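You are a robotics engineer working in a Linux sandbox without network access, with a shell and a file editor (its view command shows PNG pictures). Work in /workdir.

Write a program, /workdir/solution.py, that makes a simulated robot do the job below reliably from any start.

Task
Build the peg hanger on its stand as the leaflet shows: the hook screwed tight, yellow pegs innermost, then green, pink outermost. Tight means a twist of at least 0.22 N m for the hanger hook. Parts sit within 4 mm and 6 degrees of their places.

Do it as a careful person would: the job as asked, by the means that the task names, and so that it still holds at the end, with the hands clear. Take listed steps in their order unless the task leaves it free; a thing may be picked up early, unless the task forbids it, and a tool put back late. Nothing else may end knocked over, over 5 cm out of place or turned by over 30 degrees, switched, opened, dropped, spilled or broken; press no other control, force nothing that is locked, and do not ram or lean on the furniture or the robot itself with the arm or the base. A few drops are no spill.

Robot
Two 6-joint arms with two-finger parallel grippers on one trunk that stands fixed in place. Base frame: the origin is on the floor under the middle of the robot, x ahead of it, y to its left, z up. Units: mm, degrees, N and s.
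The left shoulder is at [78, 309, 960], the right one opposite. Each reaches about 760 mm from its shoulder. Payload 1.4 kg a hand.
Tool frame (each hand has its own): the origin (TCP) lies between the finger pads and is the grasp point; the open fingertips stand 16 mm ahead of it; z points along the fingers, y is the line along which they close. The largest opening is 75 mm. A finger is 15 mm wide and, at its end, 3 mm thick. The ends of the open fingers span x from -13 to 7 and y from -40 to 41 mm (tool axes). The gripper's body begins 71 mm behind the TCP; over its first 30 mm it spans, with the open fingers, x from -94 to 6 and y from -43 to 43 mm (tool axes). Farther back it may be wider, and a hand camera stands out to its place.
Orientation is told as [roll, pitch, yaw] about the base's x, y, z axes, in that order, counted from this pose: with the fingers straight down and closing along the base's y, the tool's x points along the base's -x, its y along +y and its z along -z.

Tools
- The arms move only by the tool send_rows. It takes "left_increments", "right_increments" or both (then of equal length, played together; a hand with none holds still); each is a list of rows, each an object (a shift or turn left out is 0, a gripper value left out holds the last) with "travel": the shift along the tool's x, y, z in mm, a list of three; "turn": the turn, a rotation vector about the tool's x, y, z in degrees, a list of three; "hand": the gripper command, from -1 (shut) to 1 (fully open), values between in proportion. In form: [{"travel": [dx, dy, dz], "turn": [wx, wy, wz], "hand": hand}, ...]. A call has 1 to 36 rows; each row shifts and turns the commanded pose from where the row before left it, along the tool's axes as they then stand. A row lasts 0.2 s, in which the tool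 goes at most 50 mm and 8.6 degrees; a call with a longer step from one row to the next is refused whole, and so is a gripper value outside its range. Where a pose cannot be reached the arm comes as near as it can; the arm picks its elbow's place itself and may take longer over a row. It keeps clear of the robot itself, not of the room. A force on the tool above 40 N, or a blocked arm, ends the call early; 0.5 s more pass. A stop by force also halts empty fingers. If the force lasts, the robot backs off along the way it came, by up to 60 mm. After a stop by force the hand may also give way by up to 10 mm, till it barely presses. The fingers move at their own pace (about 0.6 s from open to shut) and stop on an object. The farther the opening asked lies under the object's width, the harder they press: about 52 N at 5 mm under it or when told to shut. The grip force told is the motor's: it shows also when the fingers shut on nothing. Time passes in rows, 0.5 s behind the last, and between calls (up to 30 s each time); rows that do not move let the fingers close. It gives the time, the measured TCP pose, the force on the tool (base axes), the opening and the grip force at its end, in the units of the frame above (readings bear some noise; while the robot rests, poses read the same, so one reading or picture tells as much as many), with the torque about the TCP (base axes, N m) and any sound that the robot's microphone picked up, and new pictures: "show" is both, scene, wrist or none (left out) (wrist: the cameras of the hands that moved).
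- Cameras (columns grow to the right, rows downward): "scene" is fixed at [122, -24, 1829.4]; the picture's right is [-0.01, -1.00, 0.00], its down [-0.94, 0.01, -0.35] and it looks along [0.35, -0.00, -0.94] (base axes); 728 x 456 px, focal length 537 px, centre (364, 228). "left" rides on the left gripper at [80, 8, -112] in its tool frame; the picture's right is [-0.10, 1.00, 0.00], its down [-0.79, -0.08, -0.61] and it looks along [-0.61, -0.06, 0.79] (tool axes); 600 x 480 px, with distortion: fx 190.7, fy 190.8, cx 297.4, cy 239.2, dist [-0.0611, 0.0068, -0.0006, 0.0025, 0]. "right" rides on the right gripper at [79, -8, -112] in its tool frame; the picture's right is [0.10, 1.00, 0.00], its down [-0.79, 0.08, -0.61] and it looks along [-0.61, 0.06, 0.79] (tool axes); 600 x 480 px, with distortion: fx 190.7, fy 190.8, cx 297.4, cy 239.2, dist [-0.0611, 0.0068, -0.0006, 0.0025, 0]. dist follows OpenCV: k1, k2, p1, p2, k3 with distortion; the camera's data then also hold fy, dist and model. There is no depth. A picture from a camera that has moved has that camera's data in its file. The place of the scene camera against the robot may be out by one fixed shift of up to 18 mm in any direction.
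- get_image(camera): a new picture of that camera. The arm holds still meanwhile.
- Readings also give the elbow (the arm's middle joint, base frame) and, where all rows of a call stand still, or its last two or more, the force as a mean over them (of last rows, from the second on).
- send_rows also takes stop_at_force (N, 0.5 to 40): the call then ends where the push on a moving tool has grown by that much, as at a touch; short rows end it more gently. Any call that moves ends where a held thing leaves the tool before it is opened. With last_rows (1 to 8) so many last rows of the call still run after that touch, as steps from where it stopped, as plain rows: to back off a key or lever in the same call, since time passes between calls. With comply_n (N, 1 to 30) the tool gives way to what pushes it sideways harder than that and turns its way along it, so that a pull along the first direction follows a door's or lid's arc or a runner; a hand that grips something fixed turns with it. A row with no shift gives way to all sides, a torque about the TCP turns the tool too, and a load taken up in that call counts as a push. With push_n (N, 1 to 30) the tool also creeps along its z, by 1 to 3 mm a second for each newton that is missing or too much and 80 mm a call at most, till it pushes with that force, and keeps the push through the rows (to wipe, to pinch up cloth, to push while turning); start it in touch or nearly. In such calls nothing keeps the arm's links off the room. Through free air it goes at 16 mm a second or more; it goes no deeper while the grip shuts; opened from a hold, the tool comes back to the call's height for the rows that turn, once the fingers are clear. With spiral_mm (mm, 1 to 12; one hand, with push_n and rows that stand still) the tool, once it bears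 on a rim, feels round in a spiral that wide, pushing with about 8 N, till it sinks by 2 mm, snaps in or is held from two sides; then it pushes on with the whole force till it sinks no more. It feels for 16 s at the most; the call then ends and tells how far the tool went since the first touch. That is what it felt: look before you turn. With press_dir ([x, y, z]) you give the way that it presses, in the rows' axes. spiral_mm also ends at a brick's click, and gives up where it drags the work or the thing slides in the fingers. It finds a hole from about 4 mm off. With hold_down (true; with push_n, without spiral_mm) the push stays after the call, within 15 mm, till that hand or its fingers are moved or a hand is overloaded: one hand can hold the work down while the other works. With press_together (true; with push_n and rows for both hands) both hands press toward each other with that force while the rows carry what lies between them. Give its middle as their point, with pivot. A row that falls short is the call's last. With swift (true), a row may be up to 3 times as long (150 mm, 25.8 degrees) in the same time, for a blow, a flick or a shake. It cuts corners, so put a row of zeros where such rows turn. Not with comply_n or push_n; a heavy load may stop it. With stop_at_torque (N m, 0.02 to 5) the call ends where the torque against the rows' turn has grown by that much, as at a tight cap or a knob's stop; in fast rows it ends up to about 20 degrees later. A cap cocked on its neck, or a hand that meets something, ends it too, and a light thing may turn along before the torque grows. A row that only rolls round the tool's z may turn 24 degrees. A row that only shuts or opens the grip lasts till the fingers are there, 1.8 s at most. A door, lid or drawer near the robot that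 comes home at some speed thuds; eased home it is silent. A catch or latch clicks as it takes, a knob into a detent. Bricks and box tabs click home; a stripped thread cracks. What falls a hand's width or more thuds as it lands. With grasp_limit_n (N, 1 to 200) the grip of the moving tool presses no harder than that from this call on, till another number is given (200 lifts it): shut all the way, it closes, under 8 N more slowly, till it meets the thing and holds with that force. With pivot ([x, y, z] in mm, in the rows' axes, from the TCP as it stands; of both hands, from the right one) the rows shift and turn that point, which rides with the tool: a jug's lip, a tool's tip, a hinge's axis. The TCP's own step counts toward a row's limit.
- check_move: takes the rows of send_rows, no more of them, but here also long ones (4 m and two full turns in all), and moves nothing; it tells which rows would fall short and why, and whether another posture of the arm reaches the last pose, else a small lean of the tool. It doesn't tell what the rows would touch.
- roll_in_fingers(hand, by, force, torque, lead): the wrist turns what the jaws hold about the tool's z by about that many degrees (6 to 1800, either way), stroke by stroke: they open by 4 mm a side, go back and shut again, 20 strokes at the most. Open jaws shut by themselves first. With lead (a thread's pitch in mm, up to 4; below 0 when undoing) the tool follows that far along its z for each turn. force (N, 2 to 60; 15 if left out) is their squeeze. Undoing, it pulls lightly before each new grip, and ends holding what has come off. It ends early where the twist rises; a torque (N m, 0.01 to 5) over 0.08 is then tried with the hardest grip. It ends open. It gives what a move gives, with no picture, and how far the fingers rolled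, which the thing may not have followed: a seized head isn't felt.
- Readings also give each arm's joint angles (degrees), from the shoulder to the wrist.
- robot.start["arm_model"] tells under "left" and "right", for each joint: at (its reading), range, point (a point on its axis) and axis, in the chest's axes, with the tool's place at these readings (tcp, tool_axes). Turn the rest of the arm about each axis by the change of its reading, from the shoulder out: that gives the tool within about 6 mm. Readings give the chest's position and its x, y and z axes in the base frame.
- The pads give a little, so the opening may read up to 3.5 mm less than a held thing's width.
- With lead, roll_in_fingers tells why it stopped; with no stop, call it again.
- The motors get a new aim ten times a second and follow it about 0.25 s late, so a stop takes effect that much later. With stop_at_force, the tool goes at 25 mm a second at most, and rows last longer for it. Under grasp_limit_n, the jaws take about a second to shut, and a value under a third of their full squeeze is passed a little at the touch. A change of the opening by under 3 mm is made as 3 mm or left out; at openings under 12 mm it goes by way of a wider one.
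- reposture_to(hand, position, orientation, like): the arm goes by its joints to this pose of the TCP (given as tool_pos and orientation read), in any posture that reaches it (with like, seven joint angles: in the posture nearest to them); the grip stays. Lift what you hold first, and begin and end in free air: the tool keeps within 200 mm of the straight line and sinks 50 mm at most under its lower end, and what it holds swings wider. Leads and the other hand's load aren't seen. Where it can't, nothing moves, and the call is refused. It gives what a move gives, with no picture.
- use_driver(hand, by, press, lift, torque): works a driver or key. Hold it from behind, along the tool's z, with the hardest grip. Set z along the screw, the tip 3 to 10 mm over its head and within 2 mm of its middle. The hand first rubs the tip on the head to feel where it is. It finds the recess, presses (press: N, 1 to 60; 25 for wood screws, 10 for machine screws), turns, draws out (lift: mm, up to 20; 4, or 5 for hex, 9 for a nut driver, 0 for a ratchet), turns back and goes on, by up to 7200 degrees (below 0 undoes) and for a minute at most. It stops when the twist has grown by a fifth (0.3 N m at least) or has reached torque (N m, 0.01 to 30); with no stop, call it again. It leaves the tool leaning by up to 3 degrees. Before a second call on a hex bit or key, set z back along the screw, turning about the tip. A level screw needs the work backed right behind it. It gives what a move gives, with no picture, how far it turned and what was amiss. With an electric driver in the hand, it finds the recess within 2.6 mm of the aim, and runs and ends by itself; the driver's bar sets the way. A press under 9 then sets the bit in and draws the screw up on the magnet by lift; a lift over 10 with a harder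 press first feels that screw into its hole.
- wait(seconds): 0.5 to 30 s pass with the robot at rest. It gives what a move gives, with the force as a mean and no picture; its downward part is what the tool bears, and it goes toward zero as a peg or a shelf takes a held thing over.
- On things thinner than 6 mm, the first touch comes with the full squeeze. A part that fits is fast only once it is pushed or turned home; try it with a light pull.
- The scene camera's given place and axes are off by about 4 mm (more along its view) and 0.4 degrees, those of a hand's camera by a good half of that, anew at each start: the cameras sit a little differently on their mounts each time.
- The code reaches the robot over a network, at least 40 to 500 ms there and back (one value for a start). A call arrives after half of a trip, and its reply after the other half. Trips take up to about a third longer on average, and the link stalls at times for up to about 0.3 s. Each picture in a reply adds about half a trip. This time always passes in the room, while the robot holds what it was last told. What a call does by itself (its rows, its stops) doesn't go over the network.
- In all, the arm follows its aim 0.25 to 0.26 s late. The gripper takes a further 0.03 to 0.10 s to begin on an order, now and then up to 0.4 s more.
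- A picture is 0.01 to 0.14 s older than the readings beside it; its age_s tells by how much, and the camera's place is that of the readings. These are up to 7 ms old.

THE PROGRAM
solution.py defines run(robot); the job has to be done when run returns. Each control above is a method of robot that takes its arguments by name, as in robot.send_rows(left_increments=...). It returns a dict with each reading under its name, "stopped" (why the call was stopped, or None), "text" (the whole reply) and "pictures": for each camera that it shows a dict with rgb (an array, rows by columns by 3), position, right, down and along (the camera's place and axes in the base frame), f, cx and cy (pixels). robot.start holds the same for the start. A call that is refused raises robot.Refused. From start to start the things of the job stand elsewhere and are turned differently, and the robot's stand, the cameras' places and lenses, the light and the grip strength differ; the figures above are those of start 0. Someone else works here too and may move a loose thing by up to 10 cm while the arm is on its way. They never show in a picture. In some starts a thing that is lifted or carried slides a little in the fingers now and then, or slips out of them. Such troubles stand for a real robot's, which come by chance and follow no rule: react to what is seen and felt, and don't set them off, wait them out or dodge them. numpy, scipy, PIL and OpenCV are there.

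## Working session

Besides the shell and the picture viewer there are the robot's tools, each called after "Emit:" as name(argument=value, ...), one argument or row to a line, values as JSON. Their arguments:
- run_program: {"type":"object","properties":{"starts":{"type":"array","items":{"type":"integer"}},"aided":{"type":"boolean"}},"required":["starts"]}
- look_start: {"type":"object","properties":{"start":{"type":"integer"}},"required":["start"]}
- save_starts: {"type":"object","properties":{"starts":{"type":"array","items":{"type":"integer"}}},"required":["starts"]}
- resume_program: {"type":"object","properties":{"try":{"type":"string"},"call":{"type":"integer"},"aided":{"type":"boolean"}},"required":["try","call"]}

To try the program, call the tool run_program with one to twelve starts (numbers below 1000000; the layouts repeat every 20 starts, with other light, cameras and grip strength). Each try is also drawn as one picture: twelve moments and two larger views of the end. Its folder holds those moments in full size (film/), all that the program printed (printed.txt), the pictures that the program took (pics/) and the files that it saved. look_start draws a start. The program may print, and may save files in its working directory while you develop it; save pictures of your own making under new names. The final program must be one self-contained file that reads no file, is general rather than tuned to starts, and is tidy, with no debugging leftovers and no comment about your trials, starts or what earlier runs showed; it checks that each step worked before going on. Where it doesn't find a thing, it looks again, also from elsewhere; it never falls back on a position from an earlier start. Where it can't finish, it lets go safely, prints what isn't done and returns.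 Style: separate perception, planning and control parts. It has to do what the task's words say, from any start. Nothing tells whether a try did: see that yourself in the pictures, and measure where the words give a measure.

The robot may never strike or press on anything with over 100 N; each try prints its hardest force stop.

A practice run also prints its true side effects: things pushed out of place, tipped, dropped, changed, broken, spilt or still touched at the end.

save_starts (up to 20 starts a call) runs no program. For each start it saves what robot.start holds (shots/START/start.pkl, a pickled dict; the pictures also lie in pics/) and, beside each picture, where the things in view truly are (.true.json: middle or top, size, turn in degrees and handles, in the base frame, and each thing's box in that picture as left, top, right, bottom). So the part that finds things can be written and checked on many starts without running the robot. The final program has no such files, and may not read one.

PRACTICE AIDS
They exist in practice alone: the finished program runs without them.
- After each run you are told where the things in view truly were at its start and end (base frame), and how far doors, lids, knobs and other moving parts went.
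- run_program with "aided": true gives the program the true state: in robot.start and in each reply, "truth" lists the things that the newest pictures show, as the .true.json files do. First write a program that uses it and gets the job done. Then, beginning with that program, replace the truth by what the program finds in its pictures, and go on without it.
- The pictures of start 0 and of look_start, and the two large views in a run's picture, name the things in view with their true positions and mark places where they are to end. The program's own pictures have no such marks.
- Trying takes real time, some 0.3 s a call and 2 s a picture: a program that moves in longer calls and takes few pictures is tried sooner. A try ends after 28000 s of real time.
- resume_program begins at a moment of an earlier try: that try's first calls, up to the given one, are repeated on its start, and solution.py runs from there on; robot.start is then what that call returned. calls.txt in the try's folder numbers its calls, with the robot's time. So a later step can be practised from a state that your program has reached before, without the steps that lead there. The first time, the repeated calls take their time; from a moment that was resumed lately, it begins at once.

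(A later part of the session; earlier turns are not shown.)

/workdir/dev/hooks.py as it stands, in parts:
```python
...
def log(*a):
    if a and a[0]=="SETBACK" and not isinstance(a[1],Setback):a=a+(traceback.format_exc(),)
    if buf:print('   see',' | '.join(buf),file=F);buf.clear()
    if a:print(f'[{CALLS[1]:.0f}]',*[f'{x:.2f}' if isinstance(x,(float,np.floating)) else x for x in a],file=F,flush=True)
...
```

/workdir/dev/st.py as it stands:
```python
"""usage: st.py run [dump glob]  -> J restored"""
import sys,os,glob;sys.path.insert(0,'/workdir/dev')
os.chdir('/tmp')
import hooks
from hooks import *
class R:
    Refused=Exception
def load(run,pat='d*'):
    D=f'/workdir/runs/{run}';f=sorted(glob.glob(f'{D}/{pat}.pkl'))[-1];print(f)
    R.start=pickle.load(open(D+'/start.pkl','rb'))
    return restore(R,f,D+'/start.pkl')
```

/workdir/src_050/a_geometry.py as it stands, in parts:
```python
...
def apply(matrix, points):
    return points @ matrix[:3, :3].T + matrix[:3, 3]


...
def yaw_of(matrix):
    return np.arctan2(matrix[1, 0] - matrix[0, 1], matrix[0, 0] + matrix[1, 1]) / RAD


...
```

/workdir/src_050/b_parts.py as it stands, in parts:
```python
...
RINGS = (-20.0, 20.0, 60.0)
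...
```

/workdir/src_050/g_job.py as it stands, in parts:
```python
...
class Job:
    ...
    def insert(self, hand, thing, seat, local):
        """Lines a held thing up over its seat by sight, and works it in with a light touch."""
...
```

Emit:
run_program(
  starts=[180,181,182,183,184,185,186,187,4388,9609,27451,603316],
)

```text
start 180: the program ran to its end; ended at 2083 s after 761 calls; force stops 0; side effects: none; picture: runs/052_start180/film.png
truly, at the start (base frame, mm): hanger hub middle [551.0, 158.0, 765.0], turned -94.0 degrees; hanger arm middle [414.0, 295.0, 761.0], turned -74.0 degrees; hanger arm middle [462.0, 308.0, 761.0], turned -74.0 degrees; hanger arm middle [510.0, 322.0, 761.0], turned -74.0 degrees; hanger arm middle [558.0, 336.0, 761.0], turned -74.0 degrees; hanging peg middle [510.0, -369.0, 797.0], turned -90.0 degrees; hanging peg middle [460.0, -231.0, 797.0], turned -90.0 degrees; hanging peg middle [460.0, -369.0, 797.0], turned -90.0 degrees; hanging peg middle [560.0, -369.0, 797.0], turned -90.0 degrees; hanging peg middle [460.0, -323.0, 797.0], turned -90.0 degrees; hanging peg middle [510.0, -277.0, 797.0], turned -90.0 degrees; hanging peg middle [560.0, -231.0, 797.0], turned -90.0 degrees; hanging peg middle [510.0, -231.0, 797.0], turned -90.0 degrees; hanging peg middle [560.0, -277.0, 797.0], turned -90.0 degrees; hanging peg middle [560.0, -323.0, 797.0], turned -90.0 degrees; hanging peg middle [460.0, -277.0, 797.0], turned -90.0 degrees
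truly, at the end (base frame, mm): hanger hub middle [535.0, 0.0, 850.0], turned -135.0 degrees; hanger arm middle [597.0, 62.0, 848.0], turned 45.0 degrees; hanger arm middle [472.0, -62.0, 848.0], turned -135.0 degrees; hanger arm middle [596.0, -62.0, 848.0], turned -45.0 degrees; hanger arm middle [472.0, 62.0, 848.0], turned 135.0 degrees; hanging peg middle [583.0, -49.0, 830.0], turned -78.0 degrees; hanging peg middle [584.0, 48.0, 830.0], turned -92.0 degrees; hanging peg middle [486.0, -47.0, 830.0], turned -86.0 degrees; hanging peg middle [486.0, 48.0, 830.0], turned -105.0 degrees; hanging peg middle [458.0, -76.0, 830.0], turned -71.0 degrees; hanging peg middle [610.0, -76.0, 830.0], turned -16.0 degrees; hanging peg middle [458.0, 76.0, 830.0], turned -91.0 degrees; hanging peg middle [611.0, 76.0, 830.0], turned -101.0 degrees; hanging peg middle [429.0, 105.0, 830.0], turned -91.0 degrees; hanging peg middle [638.0, -105.0, 830.0], turned -118.0 degrees; hanging peg middle [639.0, 105.0, 830.0], turned -108.0 degrees

start 181: the program ran to its end; ended at 2322 s after 839 calls; force stops 0; side effects: none; picture: runs/052_start181/film.png
truly, at the start (base frame, mm): hanger hub middle [725.0, 240.0, 765.0], turned -89.0 degrees; hanger arm middle [396.0, 242.0, 761.0], turned -86.0 degrees; hanger arm middle [446.0, 246.0, 761.0], turned -86.0 degrees; hanger arm middle [496.0, 250.0, 761.0], turned -86.0 degrees; hanger arm middle [545.0, 254.0, 761.0], turned -86.0 degrees; hanging peg middle [510.0, -369.0, 797.0], turned -90.0 degrees; hanging peg middle [460.0, -231.0, 797.0], turned -90.0 degrees; hanging peg middle [460.0, -369.0, 797.0], turned -90.0 degrees; hanging peg middle [560.0, -369.0, 797.0], turned -90.0 degrees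; hanging peg middle [460.0, -323.0, 797.0], turned -90.0 degrees; hanging peg middle [510.0, -277.0, 797.0], turned -90.0 degrees; hanging peg middle [560.0, -231.0, 797.0], turned -90.0 degrees; hanging peg middle [510.0, -231.0, 797.0], turned -90.0 degrees; hanging peg middle [560.0, -277.0, 797.0], turned -90.0 degrees; hanging peg middle [560.0, -323.0, 797.0], turned -90.0 degrees; hanging peg middle [460.0, -277.0, 797.0], turned -90.0 degrees
truly, at the end (base frame, mm): hanger hub middle [535.0, 0.0, 850.0], turned -138.0 degrees; hanger arm middle [470.0, -59.0, 848.0], turned -137.0 degrees; hanger arm middle [476.0, 65.0, 848.0], turned 132.0 degrees; hanger arm middle [600.0, 59.0, 848.0], turned 42.0 degrees; hanger arm middle [596.0, -63.0, 848.0], turned -45.0 degrees; hanging peg middle [485.0, -45.0, 830.0], turned -80.0 degrees; hanging peg middle [586.0, 46.0, 830.0], turned -90.0 degrees; hanging peg middle [489.0, 50.0, 830.0], turned -79.0 degrees; hanging peg middle [582.0, -49.0, 830.0], turned -97.0 degrees; hanging peg middle [611.0, -77.0, 830.0], turned -45.0 degrees; hanging peg middle [456.0, -72.0, 830.0], turned -74.0 degrees; hanging peg middle [462.0, 80.0, 830.0], turned -107.0 degrees; hanging peg middle [615.0, 73.0, 830.0], turned -132.0 degrees; hanging peg middle [435.0, 109.0, 830.0], turned -90.0 degrees; hanging peg middle [639.0, -106.0, 830.0], turned -108.0 degrees; hanging peg middle [645.0, 99.0, 830.0], turned -133.0 degrees

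start 182: the program ran to its end; ended at 2185 s after 775 calls; force stops 0; side effects: none; picture: runs/052_start182/film.png
truly, at the start (base frame, mm): hanger hub middle [744.0, 202.0, 765.0], turned -117.0 degrees; hanger arm middle [415.0, 226.0, 761.0], turned -90.0 degrees; hanger arm middle [465.0, 226.0, 761.0], turned -90.0 degrees; hanger arm middle [515.0, 226.0, 761.0], turned -90.0 degrees; hanger arm middle [565.0, 226.0, 761.0], turned -90.0 degrees; hanging peg middle [510.0, -369.0, 797.0], turned -90.0 degrees; hanging peg middle [460.0, -231.0, 797.0], turned -90.0 degrees; hanging peg middle [460.0, -369.0, 797.0], turned -90.0 degrees; hanging peg middle [560.0, -369.0, 797.0], turned -90.0 degrees; hanging peg middle [460.0, -323.0, 797.0], turned -90.0 degrees; hanging peg middle [510.0, -277.0, 797.0], turned -90.0 degrees; hanging peg middle [560.0, -231.0, 797.0], turned -90.0 degrees; hanging peg middle [510.0, -231.0, 797.0], turned -90.0 degrees; hanging peg middle [560.0, -277.0, 797.0], turned -90.0 degrees; hanging peg middle [560.0, -323.0, 797.0], turned -90.0 degrees; hanging peg middle [460.0, -277.0, 797.0], turned -90.0 degrees
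truly, at the end (base frame, mm): hanger hub middle [535.0, 0.0, 850.0], turned -134.0 degrees; hanger arm middle [473.0, -62.0, 848.0], turned -134.0 degrees; hanger arm middle [597.0, 63.0, 848.0], turned 46.0 degrees; hanger arm middle [598.0, -61.0, 848.0], turned -44.0 degrees; hanger arm middle [472.0, 62.0, 848.0], turned 136.0 degrees; hanging peg middle [583.0, -47.0, 830.0], turned -71.0 degrees; hanging peg middle [582.0, 48.0, 830.0], turned -92.0 degrees; hanging peg middle [486.0, 48.0, 830.0], turned -79.0 degrees; hanging peg middle [487.0, -48.0, 830.0], turned -123.0 degrees; hanging peg middle [457.0, 76.0, 830.0], turned -92.0 degrees; hanging peg middle [459.0, -77.0, 830.0], turned -87.0 degrees; hanging peg middle [612.0, -75.0, 830.0], turned -88.0 degrees; hanging peg middle [610.0, 77.0, 830.0], turned -117.0 degrees; hanging peg middle [430.0, -105.0, 830.0], turned -87.0 degrees; hanging peg middle [641.0, -103.0, 830.0], turned -44.0 degrees; hanging peg middle [638.0, 106.0, 830.0], turned -103.0 degrees

start 183: the program ran to its end; ended at 2676 s after 848 calls; force stops 0; side effects: none; picture: runs/052_start183/film.png
truly, at the start (base frame, mm): hanger hub middle [666.0, 200.0, 765.0], turned -71.0 degrees; hanger arm middle [395.0, 251.0, 761.0], turned -81.0 degrees; hanger arm middle [444.0, 259.0, 761.0], turned -81.0 degrees; hanger arm middle [494.0, 266.0, 761.0], turned -81.0 degrees; hanger arm middle [543.0, 274.0, 761.0], turned -81.0 degrees; hanging peg middle [510.0, -369.0, 797.0], turned -90.0 degrees; hanging peg middle [460.0, -231.0, 797.0], turned -90.0 degrees; hanging peg middle [460.0, -369.0, 797.0], turned -90.0 degrees; hanging peg middle [560.0, -369.0, 797.0], turned -90.0 degrees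; hanging peg middle [460.0, -323.0, 797.0], turned -90.0 degrees; hanging peg middle [510.0, -277.0, 797.0], turned -90.0 degrees; hanging peg middle [560.0, -231.0, 797.0], turned -90.0 degrees; hanging peg middle [510.0, -231.0, 797.0], turned -90.0 degrees; hanging peg middle [560.0, -277.0, 797.0], turned -90.0 degrees; hanging peg middle [560.0, -323.0, 797.0], turned -90.0 degrees; hanging peg middle [460.0, -277.0, 797.0], turned -90.0 degrees
truly, at the end (base frame, mm): hanger hub middle [535.0, 0.0, 850.0], turned -135.0 degrees; hanger arm middle [473.0, 63.0, 848.0], turned 135.0 degrees; hanger arm middle [598.0, 61.0, 848.0], turned 44.0 degrees; hanger arm middle [597.0, -62.0, 848.0], turned -45.0 degrees; hanger arm middle [472.0, -62.0, 848.0], turned -135.0 degrees; hanging peg middle [583.0, -48.0, 830.0], turned -67.0 degrees; hanging peg middle [584.0, 47.0, 830.0], turned -90.0 degrees; hanging peg middle [487.0, 49.0, 830.0], turned -104.0 degrees; hanging peg middle [486.0, -48.0, 830.0], turned -62.0 degrees; hanging peg middle [611.0, -77.0, 830.0], turned 15.0 degrees; hanging peg middle [458.0, -76.0, 830.0], turned 31.0 degrees; hanging peg middle [460.0, 77.0, 830.0], turned -91.0 degrees; hanging peg middle [613.0, 76.0, 830.0], turned -105.0 degrees; hanging peg middle [429.0, -105.0, 830.0], turned -135.0 degrees; hanging peg middle [432.0, 105.0, 830.0], turned -91.0 degrees; hanging peg middle [641.0, 103.0, 830.0], turned -107.0 degrees

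start 184: the program ran to its end; ended at 2178 s after 776 calls; force stops 0; side effects: none; picture: runs/052_start184/film.png
truly, at the start (base frame, mm): hanger hub middle [689.0, 192.0, 765.0], turned -118.0 degrees; hanger arm middle [410.0, 333.0, 761.0], turned -123.0 degrees; hanger arm middle [452.0, 305.0, 761.0], turned -123.0 degrees; hanger arm middle [494.0, 278.0, 761.0], turned -123.0 degrees; hanger arm middle [535.0, 251.0, 761.0], turned -123.0 degrees; hanging peg middle [510.0, -369.0, 797.0], turned -90.0 degrees; hanging peg middle [460.0, -231.0, 797.0], turned -90.0 degrees; hanging peg middle [460.0, -369.0, 797.0], turned -90.0 degrees; hanging peg middle [560.0, -369.0, 797.0], turned -90.0 degrees; hanging peg middle [460.0, -323.0, 797.0], turned -90.0 degrees; hanging peg middle [510.0, -277.0, 797.0], turned -90.0 degrees; hanging peg middle [560.0, -231.0, 797.0], turned -90.0 degrees; hanging peg middle [510.0, -231.0, 797.0], turned -90.0 degrees; hanging peg middle [560.0, -277.0, 797.0], turned -90.0 degrees; hanging peg middle [560.0, -323.0, 797.0], turned -90.0 degrees; hanging peg middle [460.0, -277.0, 797.0], turned -90.0 degrees
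truly, at the end (base frame, mm): hanger hub middle [535.0, 0.0, 850.0], turned -135.0 degrees; hanger arm middle [596.0, -62.0, 848.0], turned -45.0 degrees; hanger arm middle [472.0, 62.0, 848.0], turned 135.0 degrees; hanger arm middle [597.0, 62.0, 848.0], turned 45.0 degrees; hanger arm middle [472.0, -62.0, 848.0], turned -135.0 degrees; hanging peg middle [486.0, 48.0, 830.0], turned -120.0 degrees; hanging peg middle [583.0, 48.0, 830.0], turned -88.0 degrees; hanging peg middle [486.0, -47.0, 830.0], turned -63.0 degrees; hanging peg middle [583.0, -48.0, 830.0], turned -107.0 degrees; hanging peg middle [458.0, -76.0, 830.0], turned -31.0 degrees; hanging peg middle [458.0, 76.0, 830.0], turned -40.0 degrees; hanging peg middle [611.0, -77.0, 830.0], turned -65.0 degrees; hanging peg middle [612.0, 76.0, 830.0], turned -122.0 degrees; hanging peg middle [639.0, -106.0, 830.0], turned -58.0 degrees; hanging peg middle [429.0, 105.0, 830.0], turned -73.0 degrees; hanging peg middle [640.0, 104.0, 830.0], turned -107.0 degrees

start 185: the program ran to its end; ended at 2231 s after 770 calls; force stops 0; side effects: none; picture: runs/052_start185/film.png
truly, at the start (base frame, mm): hanger hub middle [651.0, 237.0, 765.0], turned -115.0 degrees; hanger arm middle [398.0, 186.0, 761.0], turned -54.0 degrees; hanger arm middle [438.0, 216.0, 761.0], turned -54.0 degrees; hanger arm middle [479.0, 245.0, 761.0], turned -54.0 degrees; hanger arm middle [519.0, 275.0, 761.0], turned -54.0 degrees; hanging peg middle [510.0, -369.0, 797.0], turned -90.0 degrees; hanging peg middle [460.0, -231.0, 797.0], turned -90.0 degrees; hanging peg middle [460.0, -369.0, 797.0], turned -90.0 degrees; hanging peg middle [560.0, -369.0, 797.0], turned -90.0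 degrees; hanging peg middle [460.0, -323.0, 797.0], turned -90.0 degrees; hanging peg middle [510.0, -277.0, 797.0], turned -90.0 degrees; hanging peg middle [560.0, -231.0, 797.0], turned -90.0 degrees; hanging peg middle [510.0, -231.0, 797.0], turned -90.0 degrees; hanging peg middle [560.0, -277.0, 797.0], turned -90.0 degrees; hanging peg middle [560.0, -323.0, 797.0], turned -90.0 degrees; hanging peg middle [460.0, -277.0, 797.0], turned -90.0 degrees
truly, at the end (base frame, mm): hanger hub middle [535.0, 0.0, 850.0], turned -134.0 degrees; hanger arm middle [597.0, 63.0, 848.0], turned 46.0 degrees; hanger arm middle [474.0, -63.0, 848.0], turned -134.0 degrees; hanger arm middle [471.0, 61.0, 848.0], turned 136.0 degrees; hanger arm middle [598.0, -62.0, 848.0], turned -45.0 degrees; hanging peg middle [487.0, -49.0, 830.0], turned -76.0 degrees; hanging peg middle [582.0, 49.0, 830.0], turned -88.0 degrees; hanging peg middle [486.0, 47.0, 830.0], turned -71.0 degrees; hanging peg middle [584.0, -48.0, 830.0], turned -88.0 degrees; hanging peg middle [457.0, 75.0, 830.0], turned 3.0 degrees; hanging peg middle [460.0, -78.0, 830.0], turned -38.0 degrees; hanging peg middle [613.0, -76.0, 830.0], turned -107.0 degrees; hanging peg middle [611.0, 78.0, 830.0], turned -104.0 degrees; hanging peg middle [432.0, -107.0, 830.0], turned 15.0 degrees; hanging peg middle [428.0, 103.0, 830.0], turned -61.0 degrees; hanging peg middle [638.0, 106.0, 830.0], turned -100.0 degrees

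start 186: the program ran to its end; ended at 2084 s after 763 calls; force stops 0; side effects: none; picture: runs/052_start186/film.png
truly, at the start (base frame, mm): hanger hub middle [682.0, 204.0, 765.0], turned -54.0 degrees; hanger arm middle [413.0, 324.0, 761.0], turned -80.0 degrees; hanger arm middle [462.0, 332.0, 761.0], turned -80.0 degrees; hanger arm middle [511.0, 341.0, 761.0], turned -80.0 degrees; hanger arm middle [561.0, 349.0, 761.0], turned -80.0 degrees; hanging peg middle [510.0, -369.0, 797.0], turned -90.0 degrees; hanging peg middle [460.0, -231.0, 797.0], turned -90.0 degrees; hanging peg middle [460.0, -369.0, 797.0], turned -90.0 degrees; hanging peg middle [560.0, -369.0, 797.0], turned -90.0 degrees; hanging peg middle [460.0, -323.0, 797.0], turned -90.0 degrees; hanging peg middle [510.0, -277.0, 797.0], turned -90.0 degrees; hanging peg middle [560.0, -231.0, 797.0], turned -90.0 degrees; hanging peg middle [510.0, -231.0, 797.0], turned -90.0 degrees; hanging peg middle [560.0, -277.0, 797.0], turned -90.0 degrees; hanging peg middle [560.0, -323.0, 797.0], turned -90.0 degrees; hanging peg middle [460.0, -277.0, 797.0], turned -90.0 degrees
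truly, at the end (base frame, mm): hanger hub middle [535.0, 0.0, 850.0], turned -135.0 degrees; hanger arm middle [597.0, 62.0, 848.0], turned 45.0 degrees; hanger arm middle [471.0, 61.0, 848.0], turned 136.0 degrees; hanger arm middle [596.0, -62.0, 848.0], turned -45.0 degrees; hanger arm middle [472.0, -62.0, 848.0], turned -135.0 degrees; hanging peg middle [486.0, 48.0, 830.0], turned -120.0 degrees; hanging peg middle [582.0, 49.0, 830.0], turned -87.0 degrees; hanging peg middle [487.0, -47.0, 830.0], turned -59.0 degrees; hanging peg middle [583.0, -48.0, 830.0], turned -93.0 degrees; hanging peg middle [459.0, -76.0, 830.0], turned -88.0 degrees; hanging peg middle [457.0, 75.0, 830.0], turned -61.0 degrees; hanging peg middle [610.0, -77.0, 830.0], turned -154.0 degrees; hanging peg middle [611.0, 77.0, 830.0], turned -104.0 degrees; hanging peg middle [430.0, -104.0, 830.0], turned -135.0 degrees; hanging peg middle [428.0, 103.0, 830.0], turned -116.0 degrees; hanging peg middle [639.0, 105.0, 830.0], turned -104.0 degrees

start 187: the program ran to its end; ended at 2421 s after 809 calls; force stops 0; side effects: none; picture: runs/052_start187/film.png
truly, at the start (base frame, mm): hanger hub middle [668.0, 192.0, 765.0], turned -52.0 degrees; hanger arm middle [408.0, 336.0, 761.0], turned -118.0 degrees; hanger arm middle [452.0, 312.0, 761.0], turned -118.0 degrees; hanger arm middle [496.0, 288.0, 761.0], turned -118.0 degrees; hanger arm middle [540.0, 265.0, 761.0], turned -118.0 degrees; hanging peg middle [510.0, -369.0, 797.0], turned -90.0 degrees; hanging peg middle [460.0, -231.0, 797.0], turned -90.0 degrees; hanging peg middle [460.0, -369.0, 797.0], turned -90.0 degrees; hanging peg middle [560.0, -369.0, 797.0], turned -90.0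 degrees; hanging peg middle [460.0, -323.0, 797.0], turned -90.0 degrees; hanging peg middle [510.0, -277.0, 797.0], turned -90.0 degrees; hanging peg middle [560.0, -231.0, 797.0], turned -90.0 degrees; hanging peg middle [510.0, -231.0, 797.0], turned -90.0 degrees; hanging peg middle [560.0, -277.0, 797.0], turned -90.0 degrees; hanging peg middle [560.0, -323.0, 797.0], turned -90.0 degrees; hanging peg middle [460.0, -277.0, 797.0], turned -90.0 degrees
truly, at the end (base frame, mm): hanger hub middle [535.0, 0.0, 850.0], turned -135.0 degrees; hanger arm middle [473.0, -62.0, 848.0], turned -135.0 degrees; hanger arm middle [597.0, 63.0, 848.0], turned 45.0 degrees; hanger arm middle [597.0, -61.0, 848.0], turned -45.0 degrees; hanger arm middle [472.0, 62.0, 848.0], turned 136.0 degrees; hanging peg middle [583.0, -48.0, 830.0], turned -89.0 degrees; hanging peg middle [583.0, 48.0, 830.0], turned -105.0 degrees; hanging peg middle [487.0, 48.0, 830.0], turned -83.0 degrees; hanging peg middle [487.0, -48.0, 830.0], turned -89.0 degrees; hanging peg middle [611.0, -75.0, 830.0], turned -29.0 degrees; hanging peg middle [458.0, 76.0, 830.0], turned -58.0 degrees; hanging peg middle [459.0, -77.0, 830.0], turned -71.0 degrees; hanging peg middle [611.0, 77.0, 830.0], turned -104.0 degrees; hanging peg middle [431.0, -104.0, 830.0], turned -73.0 degrees; hanging peg middle [640.0, -104.0, 830.0], turned -45.0 degrees; hanging peg middle [639.0, 105.0, 830.0], turned -105.0 degrees

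start 4388: the program ran to its end; ended at 2069 s after 742 calls; force stops 0; side effects: none; picture: runs/052_start4388/film.png
truly, at the start (base frame, mm): hanger hub middle [698.0, 226.0, 765.0], turned -108.0 degrees; hanger arm middle [379.0, 240.0, 761.0], turned -67.0 degrees; hanger arm middle [425.0, 260.0, 761.0], turned -67.0 degrees; hanger arm middle [471.0, 279.0, 761.0], turned -67.0 degrees; hanger arm middle [517.0, 299.0, 761.0], turned -67.0 degrees; hanging peg middle [510.0, -369.0, 797.0], turned -90.0 degrees; hanging peg middle [460.0, -231.0, 797.0], turned -90.0 degrees; hanging peg middle [460.0, -369.0, 797.0], turned -90.0 degrees; hanging peg middle [560.0, -369.0, 797.0], turned -90.0 degrees; hanging peg middle [460.0, -323.0, 797.0], turned -90.0 degrees; hanging peg middle [510.0, -277.0, 797.0], turned -90.0 degrees; hanging peg middle [560.0, -231.0, 797.0], turned -90.0 degrees; hanging peg middle [510.0, -231.0, 797.0], turned -90.0 degrees; hanging peg middle [560.0, -277.0, 797.0], turned -90.0 degrees; hanging peg middle [560.0, -323.0, 797.0], turned -90.0 degrees; hanging peg middle [460.0, -277.0, 797.0], turned -90.0 degrees
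truly, at the end (base frame, mm): hanger hub middle [535.0, 0.0, 850.0], turned -133.0 degrees; hanger arm middle [475.0, -64.0, 848.0], turned -133.0 degrees; hanger arm middle [596.0, 63.0, 848.0], turned 46.0 degrees; hanger arm middle [600.0, -60.0, 848.0], turned -43.0 degrees; hanger arm middle [471.0, 60.0, 848.0], turned 137.0 degrees; hanging peg middle [585.0, -46.0, 830.0], turned -86.0 degrees; hanging peg middle [582.0, 49.0, 830.0], turned -88.0 degrees; hanging peg middle [486.0, 47.0, 830.0], turned -75.0 degrees; hanging peg middle [488.0, -49.0, 830.0], turned -123.0 degrees; hanging peg middle [461.0, -79.0, 830.0], turned -88.0 degrees; hanging peg middle [614.0, -74.0, 830.0], turned -27.0 degrees; hanging peg middle [456.0, 74.0, 830.0], turned -105.0 degrees; hanging peg middle [610.0, 78.0, 830.0], turned -120.0 degrees; hanging peg middle [433.0, -109.0, 830.0], turned -68.0 degrees; hanging peg middle [427.0, 102.0, 830.0], turned -87.0 degrees; hanging peg middle [638.0, 107.0, 830.0], turned -88.0 degrees

start 9609: the program ran to its end; ended at 2150 s after 774 calls; force stops 0; side effects: none; picture: runs/052_start9609/film.png
truly, at the start (base frame, mm): hanger hub middle [718.0, 238.0, 765.0], turned -112.0 degrees; hanger arm middle [402.0, 309.0, 761.0], turned -117.0 degrees; hanger arm middle [446.0, 286.0, 761.0], turned -117.0 degrees; hanger arm middle [491.0, 263.0, 761.0], turned -117.0 degrees; hanger arm middle [535.0, 240.0, 761.0], turned -117.0 degrees; hanging peg middle [510.0, -369.0, 797.0], turned -90.0 degrees; hanging peg middle [460.0, -231.0, 797.0], turned -90.0 degrees; hanging peg middle [460.0, -369.0, 797.0], turned -90.0 degrees; hanging peg middle [560.0, -369.0, 797.0], turned -90.0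 degrees; hanging peg middle [460.0, -323.0, 797.0], turned -90.0 degrees; hanging peg middle [510.0, -277.0, 797.0], turned -90.0 degrees; hanging peg middle [560.0, -231.0, 797.0], turned -90.0 degrees; hanging peg middle [510.0, -231.0, 797.0], turned -90.0 degrees; hanging peg middle [560.0, -277.0, 797.0], turned -90.0 degrees; hanging peg middle [560.0, -323.0, 797.0], turned -90.0 degrees; hanging peg middle [460.0, -277.0, 797.0], turned -90.0 degrees
truly, at the end (base frame, mm): hanger hub middle [535.0, 0.0, 850.0], turned -135.0 degrees; hanger arm middle [597.0, -63.0, 848.0], turned -46.0 degrees; hanger arm middle [472.0, -61.0, 848.0], turned -136.0 degrees; hanger arm middle [597.0, 62.0, 848.0], turned 46.0 degrees; hanger arm middle [473.0, 62.0, 848.0], turned 135.0 degrees; hanging peg middle [582.0, -49.0, 830.0], turned -108.0 degrees; hanging peg middle [584.0, 49.0, 830.0], turned -89.0 degrees; hanging peg middle [487.0, -47.0, 830.0], turned -104.0 degrees; hanging peg middle [486.0, 48.0, 830.0], turned -58.0 degrees; hanging peg middle [610.0, -78.0, 830.0], turned -95.0 degrees; hanging peg middle [459.0, 76.0, 830.0], turned -29.0 degrees; hanging peg middle [458.0, -75.0, 830.0], turned -48.0 degrees; hanging peg middle [612.0, 76.0, 830.0], turned -104.0 degrees; hanging peg middle [429.0, -102.0, 830.0], turned -50.0 degrees; hanging peg middle [639.0, -107.0, 830.0], turned -93.0 degrees; hanging peg middle [640.0, 106.0, 830.0], turned -89.0 degrees

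start 27451: the program ran to its end; ended at 2085 s after 770 calls; force stops 0; side effects: none; picture: runs/052_start27451/film.png
truly, at the start (base frame, mm): hanger hub middle [596.0, 220.0, 765.0], turned -91.0 degrees; hanger arm middle [361.0, 341.0, 761.0], turned -93.0 degrees; hanger arm middle [411.0, 339.0, 761.0], turned -93.0 degrees; hanger arm middle [461.0, 337.0, 761.0], turned -93.0 degrees; hanger arm middle [511.0, 334.0, 761.0], turned -93.0 degrees; hanging peg middle [510.0, -369.0, 797.0], turned -90.0 degrees; hanging peg middle [460.0, -231.0, 797.0], turned -90.0 degrees; hanging peg middle [460.0, -369.0, 797.0], turned -90.0 degrees; hanging peg middle [560.0, -369.0, 797.0], turned -90.0 degrees; hanging peg middle [460.0, -323.0, 797.0], turned -90.0 degrees; hanging peg middle [510.0, -277.0, 797.0], turned -90.0 degrees; hanging peg middle [560.0, -231.0, 797.0], turned -90.0 degrees; hanging peg middle [510.0, -231.0, 797.0], turned -90.0 degrees; hanging peg middle [560.0, -277.0, 797.0], turned -90.0 degrees; hanging peg middle [560.0, -323.0, 797.0], turned -90.0 degrees; hanging peg middle [460.0, -277.0, 797.0], turned -90.0 degrees
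truly, at the end (base frame, mm): hanger hub middle [535.0, 0.0, 850.0], turned -134.0 degrees; hanger arm middle [471.0, 61.0, 848.0], turned 136.0 degrees; hanger arm middle [474.0, -63.0, 848.0], turned -134.0 degrees; hanger arm middle [597.0, 63.0, 848.0], turned 46.0 degrees; hanger arm middle [598.0, -62.0, 848.0], turned -44.0 degrees; hanging peg middle [583.0, -47.0, 830.0], turned -58.0 degrees; hanging peg middle [583.0, 49.0, 830.0], turned -94.0 degrees; hanging peg middle [486.0, 46.0, 830.0], turned -78.0 degrees; hanging peg middle [487.0, -49.0, 830.0], turned -123.0 degrees; hanging peg middle [457.0, 74.0, 830.0], turned -91.0 degrees; hanging peg middle [460.0, -78.0, 830.0], turned -46.0 degrees; hanging peg middle [613.0, -76.0, 830.0], turned -148.0 degrees; hanging peg middle [610.0, 77.0, 830.0], turned -136.0 degrees; hanging peg middle [432.0, -106.0, 830.0], turned -120.0 degrees; hanging peg middle [641.0, -104.0, 830.0], turned -104.0 degrees; hanging peg middle [638.0, 106.0, 830.0], turned -104.0 degrees

start 603316: the program ran to its end; ended at 2227 s after 815 calls; force stops 0; side effects: none; picture: runs/052_start603316/film.png
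truly, at the start (base frame, mm): hanger hub middle [549.0, 135.0, 765.0], turned -90.0 degrees; hanger arm middle [404.0, 348.0, 761.0], turned -110.0 degrees; hanger arm middle [451.0, 331.0, 761.0], turned -110.0 degrees; hanger arm middle [499.0, 315.0, 761.0], turned -110.0 degrees; hanger arm middle [546.0, 298.0, 761.0], turned -110.0 degrees; hanging peg middle [510.0, -369.0, 797.0], turned -90.0 degrees; hanging peg middle [460.0, -231.0, 797.0], turned -90.0 degrees; hanging peg middle [460.0, -369.0, 797.0], turned -90.0 degrees; hanging peg middle [560.0, -369.0, 797.0], turned -90.0 degrees; hanging peg middle [460.0, -323.0, 797.0], turned -90.0 degrees; hanging peg middle [510.0, -277.0, 797.0], turned -90.0 degrees; hanging peg middle [560.0, -231.0, 797.0], turned -90.0 degrees; hanging peg middle [510.0, -231.0, 797.0], turned -90.0 degrees; hanging peg middle [560.0, -277.0, 797.0], turned -90.0 degrees; hanging peg middle [560.0, -323.0, 797.0], turned -90.0 degrees; hanging peg middle [460.0, -277.0, 797.0], turned -90.0 degrees
truly, at the end (base frame, mm): hanger hub middle [535.0, 0.0, 850.0], turned -133.0 degrees; hanger arm middle [598.0, -62.0, 848.0], turned -45.0 degrees; hanger arm middle [475.0, -63.0, 848.0], turned -134.0 degrees; hanger arm middle [596.0, 64.0, 848.0], turned 46.0 degrees; hanger arm middle [471.0, 60.0, 848.0], turned 137.0 degrees; hanging peg middle [485.0, 46.0, 830.0], turned -60.0 degrees; hanging peg middle [582.0, 49.0, 830.0], turned -78.0 degrees; hanging peg middle [489.0, -49.0, 830.0], turned -13.0 degrees; hanging peg middle [583.0, -48.0, 830.0], turned -105.0 degrees; hanging peg middle [456.0, 74.0, 830.0], turned 5.0 degrees; hanging peg middle [461.0, -78.0, 830.0], turned -42.0 degrees; hanging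 peg middle [612.0, -75.0, 830.0], turned -89.0 degrees; hanging peg middle [610.0, 79.0, 830.0], turned -109.0 degrees; hanging peg middle [641.0, -104.0, 830.0], turned -152.0 degrees; hanging peg middle [433.0, -106.0, 830.0], turned -58.0 degrees; hanging peg middle [637.0, 107.0, 830.0], turned -104.0 degrees
```

```bash
cd /workdir && for d in runs/052_*; do echo "$d: $(cat $d/printed.txt | head -3)"; done; ls runs/052_start181 | head -20; ls runs/052_start181/pics | tail -6; tail -12 runs/052_start181/calls.txt | cut -c1-200; cat dev/ends.py
```

```text
runs/052_start180: 
runs/052_start181: 
runs/052_start182: 
runs/052_start183: 
runs/052_start184: 
runs/052_start185: 
runs/052_start186: 
runs/052_start187: 
runs/052_start27451: 
runs/052_start4388: 
runs/052_start603316: 
runs/052_start9609: 
calls.txt
film
film.png
pics
printed.txt
solution.py
899_right.json
899_right.png
903_left.json
903_left.png
905_left.json
905_left.png
828 2274.5 s get_image
829 2279.1 s send_rows
830 2279.2 s get_image
831 2285.8 s send_rows
832 2285.9 s get_image
833 2296.2 s send_rows
834 2304.1 s send_rows
835 2305.1 s send_rows
836 2305.2 s get_image
837 2312.1 s send_rows
838 2312.2 s get_image
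839 2322.2 s send_rows
"""tiles the last hand picture of each try of a run"""
import sys,glob,cv2,numpy as np
from PIL import Image
ims=[]
for D in sorted(glob.glob(f'/workdir/runs/{sys.argv[1]}_*')):
    f=sorted(glob.glob(D+'/pics/*.png')+glob.glob(D+'/pics/*.jpg'),key=lambda f:int(f.split('/')[-1].split('_')[0]))[int(sys.argv[2]) if len(sys.argv)>2 else -2]
    im=np.array(Image.open(f).convert('RGB'))[::-1,::-1][170:450,100:500].copy();cv2.putText(im,D.split('start')[-1],(3,14),0,.5,(255,0,0),1);ims.append(im)
W=np.zeros((280*((len(ims)+3)//4),1600,3),np.uint8)
for i,m in enumerate(ims):W[i//4*280:i//4*280+m.shape[0],i%4*400:i%4*400+m.shape[1]]=m
Image.fromarray(W).save('/workdir/v/a.png')
```

```bash
cd /workdir && python3 dev/ends.py 052 && for d in runs/052_*; do echo "$d $(grep -vE 'send_rows|get_image' $d/calls.txt | awk '{print $4}' | sort | uniq -c | tr '\n' ' ')"; done; grep -n "def square_up" -A32 solution.py; grep -n "def align" -A16 solution.py
```

```text
runs/052_start180       3 reposture_to 
runs/052_start181       3 reposture_to 
runs/052_start182       3 reposture_to 
runs/052_start183       3 reposture_to 
runs/052_start184       3 reposture_to 
runs/052_start185       6 reposture_to 
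runs/052_start186       3 reposture_to 
runs/052_start187       4 reposture_to 
runs/052_start27451       3 reposture_to 
runs/052_start4388       3 reposture_to 
runs/052_start603316       3 reposture_to 
runs/052_start9609       3 reposture_to 
1176:    def square_up(self, view, stand):
1177-        """Finds how the stand's tenon is turned, which only a close picture tells."""
1178-        (place, jacobian), matcher = self.locate(stand), Matcher(view, TENON, stand.colour, [])
1179-        view.pose, jacobian[5] = self.camera(view)[0], 0
1180-        place = max((place @ at(yaw=yaw) for yaw in range(-45, 45, 2)), key=matcher.contrast)
1181-        self.put(stand, place, (0, 0, 0, 0, 0, 4), (place, jacobian))
1182-
1183-    def misfit(self, thing, seat):
1184-        """How far the thing is from its place at the seat's mouth, and the Jacobian of that."""
1185-        (place, of_thing), (base, of_base) = self.locate(thing), self.locate(seat.base)
1186-        point, home = (apply(frame, seat.tip + seat.depth * Z) for frame in (place, base @ seat.poses[0]))
1187-        return point - home, (carried(point - place[:3, 3]) @ of_thing - carried(home - base[:3, 3]) @ of_base)[:3]
1188-
1189-    def judge(self, thing):
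1190-        """Notes whether a thing sits in its seat, straight and all the way down."""
1191-        miss = self.misfit(thing, thing.seat)[0]
1192-        tilt = lean(inverse(self.pose(thing.seat.base)) @ self.pose(thing))
1193-        thing.home = norm(miss[:2]) < thing.seat.doubt and miss[2] < 4.5 and tilt < 8
1194-        if thing.home:
1195-            self.tie(thing, thing.seat, 1.2)
1196-
1197-    def tie(self, thing, seat, lift):
1198-        """Takes in that a thing is in this seat, if perhaps so far up in it: each of the two then tells of the other."""
1199-        miss, jacobian = self.misfit(thing, seat)
1200-        self.belief.update(jacobian, -miss, np.diag([0.6, 0.6, lift]) ** 2)
1201-
1202-    def align(self, thing, place, sigma):
1203-        """Takes in that a thing is turned about as in this pose."""
1204-        now, jacobian = self.locate(thing)
1205-        self.belief.update(jacobian[5:], [yaw_of(place @ inverse(now))], sigma ** 2)
1206-
1207-    def occupant(self, seat):
1208-        return next((thing for thing in self.things if thing.seat is seat), None)
1202:    def align(self, thing, place, sigma):
1203-        """Takes in that a thing is turned about as in this pose."""
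1204-        now, jacobian = self.locate(thing)
1205-        self.belief.update(jacobian[5:], [yaw_of(place @ inverse(now))], sigma ** 2)
1206-
1207-    def occupant(self, seat):
1208-        return next((thing for thing in self.things if thing.seat is seat), None)
1209-
1210-    def filled(self, seat):
1211-        return any(thing.seat is seat and thing.home for thing in self.things)
1212-
1213-    def stack(self, thing):
1214-        """A thing and all that sits on it."""
1215-        return [thing] + [rider for other in self.things if other.seat and other.seat.base is thing for rider in self.stack(other)]
1216-
1217-    def forget(self, thing):
1218-        for rider in self.stack(thing):
```

View /workdir/v/a.png

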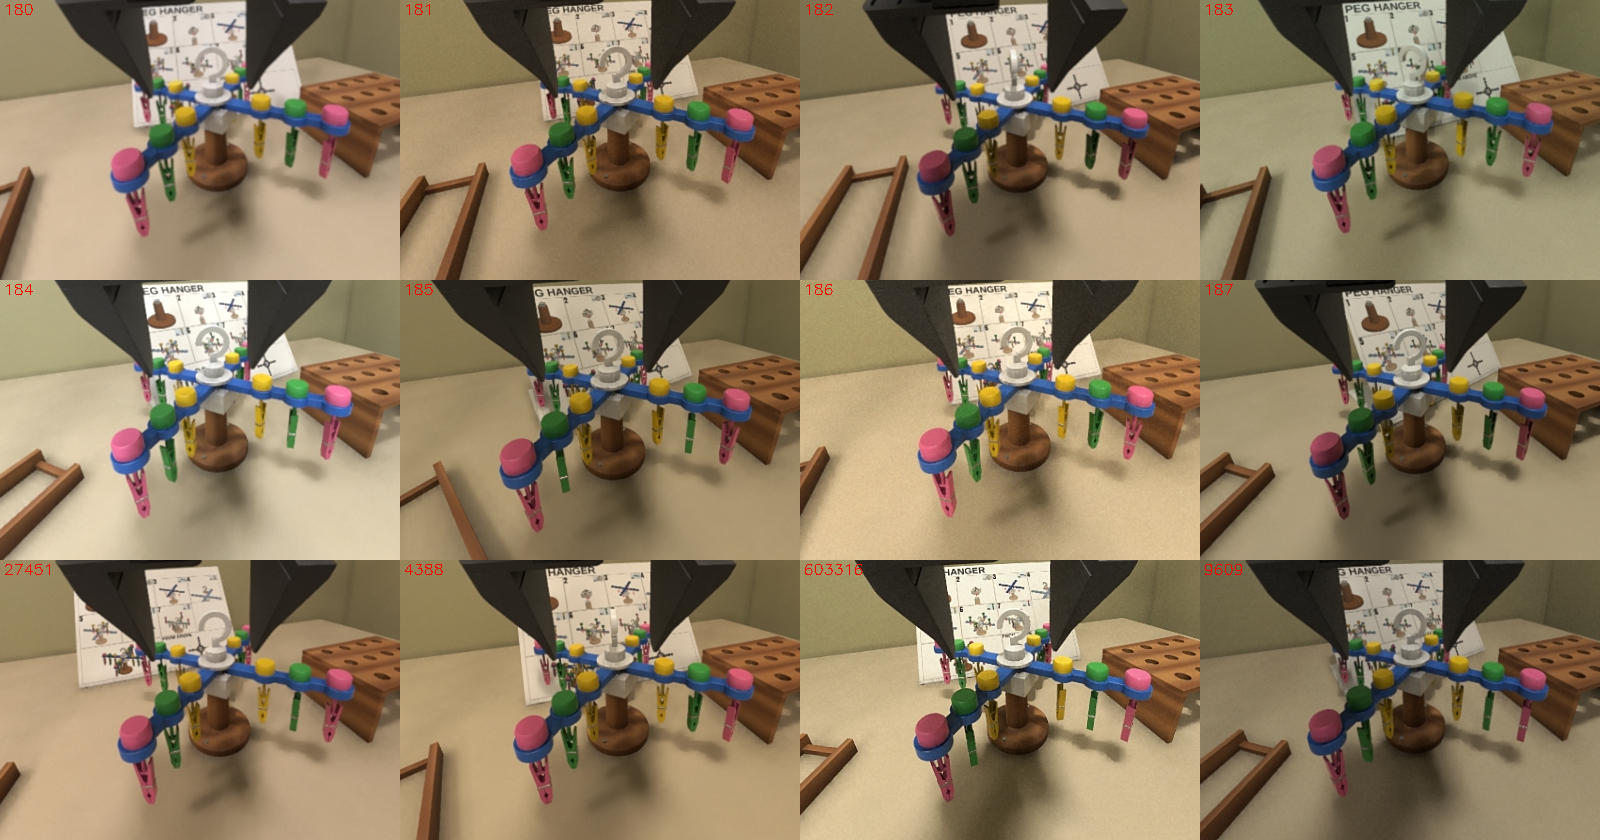

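View /workdir/runs/052_start181/film.png

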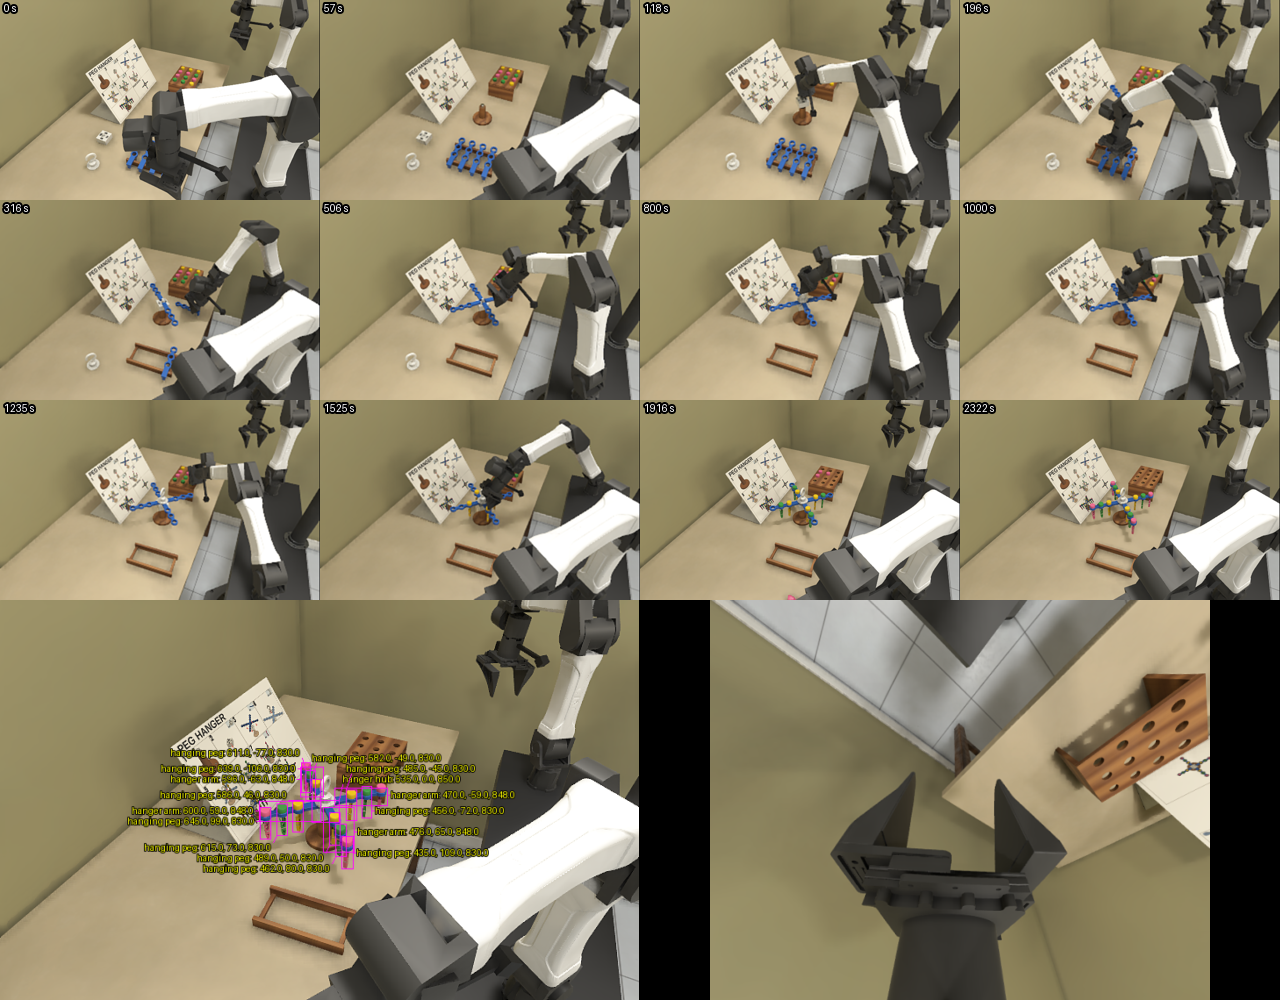

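```bash
cd /workdir && cat > dev/n22.py <<'EOF'
import sys;sys.path.insert(0,'/workdir/dev')
from st import *
import re,io,contextlib
T='''168: -135; (458,78),(458,-75),(611,-76),(612,76); (430,106),(639,-104),(641,104)
169: -136; (457,-75),(609,-79),(460,77),(613,74); (637,-108),(431,106),(643,102)
170: -135; (457,-76),(459,77),(610,-78),(611,76); (430,105),(637,-107),(641,103)
171: -134; (459,-77),(457,75),(611,-76),(611,77); (427,103),(640,-104),(638,106)
172: -134; (458,76),(460,-77),(610,-77),(610,77); (430,-105),(637,-107),(639,107)
173: -134; (457,74),(461,-78),(611,-77),(610,77); (638,-107),(428,101),(639,105)
174: -134; (459,-78),(611,-77),(457,76),(611,77); (639,-105),(430,-105),(639,105)
175: -135; (459,-77),(611,-76),(457,76),(611,76); (428,103),(639,-105),(639,105)
176: -134; (459,-77),(610,-78),(456,75),(611,78); (428,102),(638,-106),(639,106)
177: -133; (456,73),(461,-79),(613,-74),(609,79); (434,-108),(426,100),(637,108)
178: -135; (458,77),(459,-77),(611,-77),(611,78); (431,-105),(638,-105),(639,106)
179: -134; (459,-77),(610,-78),(457,76),(611,77); (429,104),(635,-107),(639,105)'''
def off(a):return (a%90)-45
for line in T.splitlines():
    n=line[:3];hub=int(line[5:9]);pts=np.array(re.findall(r'\((-?\d+),(-?\d+)\)',line),float)-(534.7,0)
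    ang=np.degrees(np.arctan2(pts[:,1],pts[:,0]));q=(ang%360//90).astype(int)
    true=[np.mean(off(ang[q==k])) for k in range(4)]
    with contextlib.redirect_stdout(io.StringIO()):J=load('051_start'+n)
    v=pickle.load(open(sorted(glob.glob(f'/workdir/runs/051_start{n}/v[0-9]*.pkl'))[-1],'rb'))
    H=[t[2] for t in v['things'] if t[0]=='hub'][0];S=[t[2] for t in v['things'] if t[0]=='stand'][0];est=[0]*4
    for t in v['things']:
        if t[0]=='arm':
            p=apply(t[2],RINGS[2]*X)-H[:3,3];a=np.degrees(np.arctan2(p[1],p[0]));est[int(a%360//90)]=off(a)
    ask=[l.split()[-1] for l in open(f'/workdir/runs/051_start{n}/log.txt') if 'askew' in l]
    print(n,'true hub',off(hub),np.round(true,1),'| est hub %.1f'%off(yaw_of(H)),np.round(est,1),'sq %.1f stand %.1f'%(off(yaw_of(J.square)),off(yaw_of(S))),' '.join(a[:-1] for a in ask))
EOF
python3 dev/n22.py; grep -E "PLAN (pink|green|yellow)" runs/051_start179/log.txt | cut -c1-140
```

```text
168 true hub 0 [-0.6 -0.4 -0.6  0.1] | est hub -0.3 [-0.9 -0.8 -1.   0.1] sq -0.1 stand -0.5 -0.8 0.2 1.3 0.6 -0.5 -0.5 -0.4 -1.3 -0.2 -1.4 0.0 -0.6
169 true hub -1 [-1.7 -0.7 -1.  -1.7] | est hub -0.7 [-1.5 -0.9 -1.4 -1.7] sq 0.2 stand -0.6 -0.5 -1.1 0.3 -0.7 -4.9 -0.4 -0.9 0.4 -0.4 -0.1 0.2 -0.6
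170 true hub 0 [-0.5 -0.3 -0.6 -1.1] | est hub -0.4 [-1.1 -0.3 -0.7 -1.1] sq 0.2 stand 0.2 -0.6 -0.6 -0.3 -0.4 -0.6 1.0 -0.7 -0.7 -0.7 0.3 0.4 1.1
171 true hub 1 [0.5 1.1 0.5 0.2] | est hub 0.4 [-0.3  0.5 -0.3 -0.7] sq 0.2 stand -3.0 1.5 -0.2 -1.6 1.8 -1.2 -0.5 -0.9 -0.5 -1.4 -0.3 -1.2 0.2
172 true hub 1 [ 0.7  0.3  0.5 -1. ] | est hub 1.0 [ 0.7  0.9  0.7 -1.2] sq 0.4 stand -1.5 -0.0 -1.3 -2.0 0.4 -0.4 -0.2 -1.1 0.4 0.5 0.5 -0.3 -0.8
173 true hub 1 [ 0.4  1.5  1.6 -0.6] | est hub 0.7 [-0.3  0.9  0.8 -1.6] sq -0.1 stand -1.5 2.3 2.7 -2.3 1.5 1.6 0.7 -1.1 -2.1 0.1 0.2 -0.6 -0.7
174 true hub 1 [ 0.2  0.6  0.5 -0.2] | est hub 1.0 [ 0.2  1.   0.7 -0.1] sq 1.0 stand -1.5 -3.0 -0.8 -0.7 0.3 -0.7 0.4 -1.5 0.5 0.7 0.4 -0.2 -0.9
175 true hub 0 [ 0.   0.8  0.5 -0. ] | est hub -0.0 [-0.4  0.2 -0.1 -0.6] sq 0.0 stand -1.1 1.7 1.2 0.4 -0.2 -0.5 0.0 -1.2 0.7 0.0 0.7 -0.8 0.9
176 true hub 1 [ 0.5  1.3  0.5 -0.9] | est hub 0.6 [-0.3  0.3  0.1 -1.5] sq -0.1 stand -1.3 2.1 -0.7 -1.5 1.0 -0.2 0.6 -2.3 0.3 1.2 0.7 -0.5 -0.5
177 true hub 2 [1.7 2.3 2.  1.6] | est hub 1.6 [1.1 1.8 1.6 0.8] sq 0.3 stand -1.7 -1.7 -1.1 0.8 1.1 0.1 0.2 -0.1 0.1 0.1 -0.5 -1.5 0.7
178 true hub 0 [ 0.5 -0.1  0.4 -0.4] | est hub 0.9 [ 0.4  0.6  0.3 -0.7] sq 0.3 stand -0.0 -2.9 0.2 0.8 -1.2 0.3 0.8 -1.1 -0.4 -1.1 0.7 -1.0 -1.0
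179 true hub 1 [ 0.2  0.5  0.5 -1.4] | est hub 0.5 [-0.1  0.3  0.2 -2.1] sq -0.3 stand -1.7 -0.6 0.1 -0.9 -0.5 -1.2 -0.1 -1.8 0.0 -0.4 0.3 -0.1 -0.4
[1173] PLAN yellow peg left -2.82 22.20 [ 460.21 -230.67  843.32] [588.91  46.94 875.42] True [ 0.55 -0.63 -0.56]
[1242] PLAN yellow peg right -1.85 22.20 [ 459.27 -368.83  843.56] [486.2   48.65 873.97] True [ 0.53  0.28 -0.8 ]
[1318] PLAN yellow peg right -2.20 22.20 [ 509.25 -369.24  843.05] [583.11 -51.87 876.33] True [ 0.53  0.48 -0.7 ]
[1393] PLAN yellow peg right -1.65 22.20 [ 560.73 -369.03  842.81] [487.79 -48.29 876.57] True [ 0.5  -0.01 -0.86]
[1457] PLAN green peg left -3.41 22.20 [ 510.82 -231.2   843.1 ] [614.74  76.25 876.13] True [ 0.46 -0.82 -0.33]
[1546] PLAN green peg right -1.97 22.20 [ 560.65 -231.39  842.9 ] [460.69  74.07 882.33] True [ 0.42  0.49 -0.76]
[1621] PLAN green peg right -2.27 22.20 [ 510.09 -277.11  843.21] [610.96 -79.93 876.16] True [ 0.52  0.49 -0.7 ]
[1702] PLAN green peg right -1.60 22.20 [ 460.1  -323.33  843.42] [459.95 -76.72 875.98] True [ 0.43 -0.   -0.9 ]
[1772] PLAN pink peg left -3.25 22.20 [ 459.85 -277.09  843.41] [640.81 106.54 876.03] True [ 0.46 -0.78 -0.41]
[1872] PLAN pink peg right -1.94 22.20 [ 560.08 -277.87  842.95] [430.42 104.72 876.42] True [ 0.44  0.45 -0.78]
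[1951] PLAN pink peg right -2.66 22.20 [ 559.32 -323.26  842.97] [ 636.52 -110.01  876.26] True [ 0.7   0.16 -0.69]
[2014] PLAN pink peg right -1.76 22.20 [ 509.37 -323.46  843.02] [ 429.34 -103.46  876.11] True [ 0.5  -0.15 -0.85]
```

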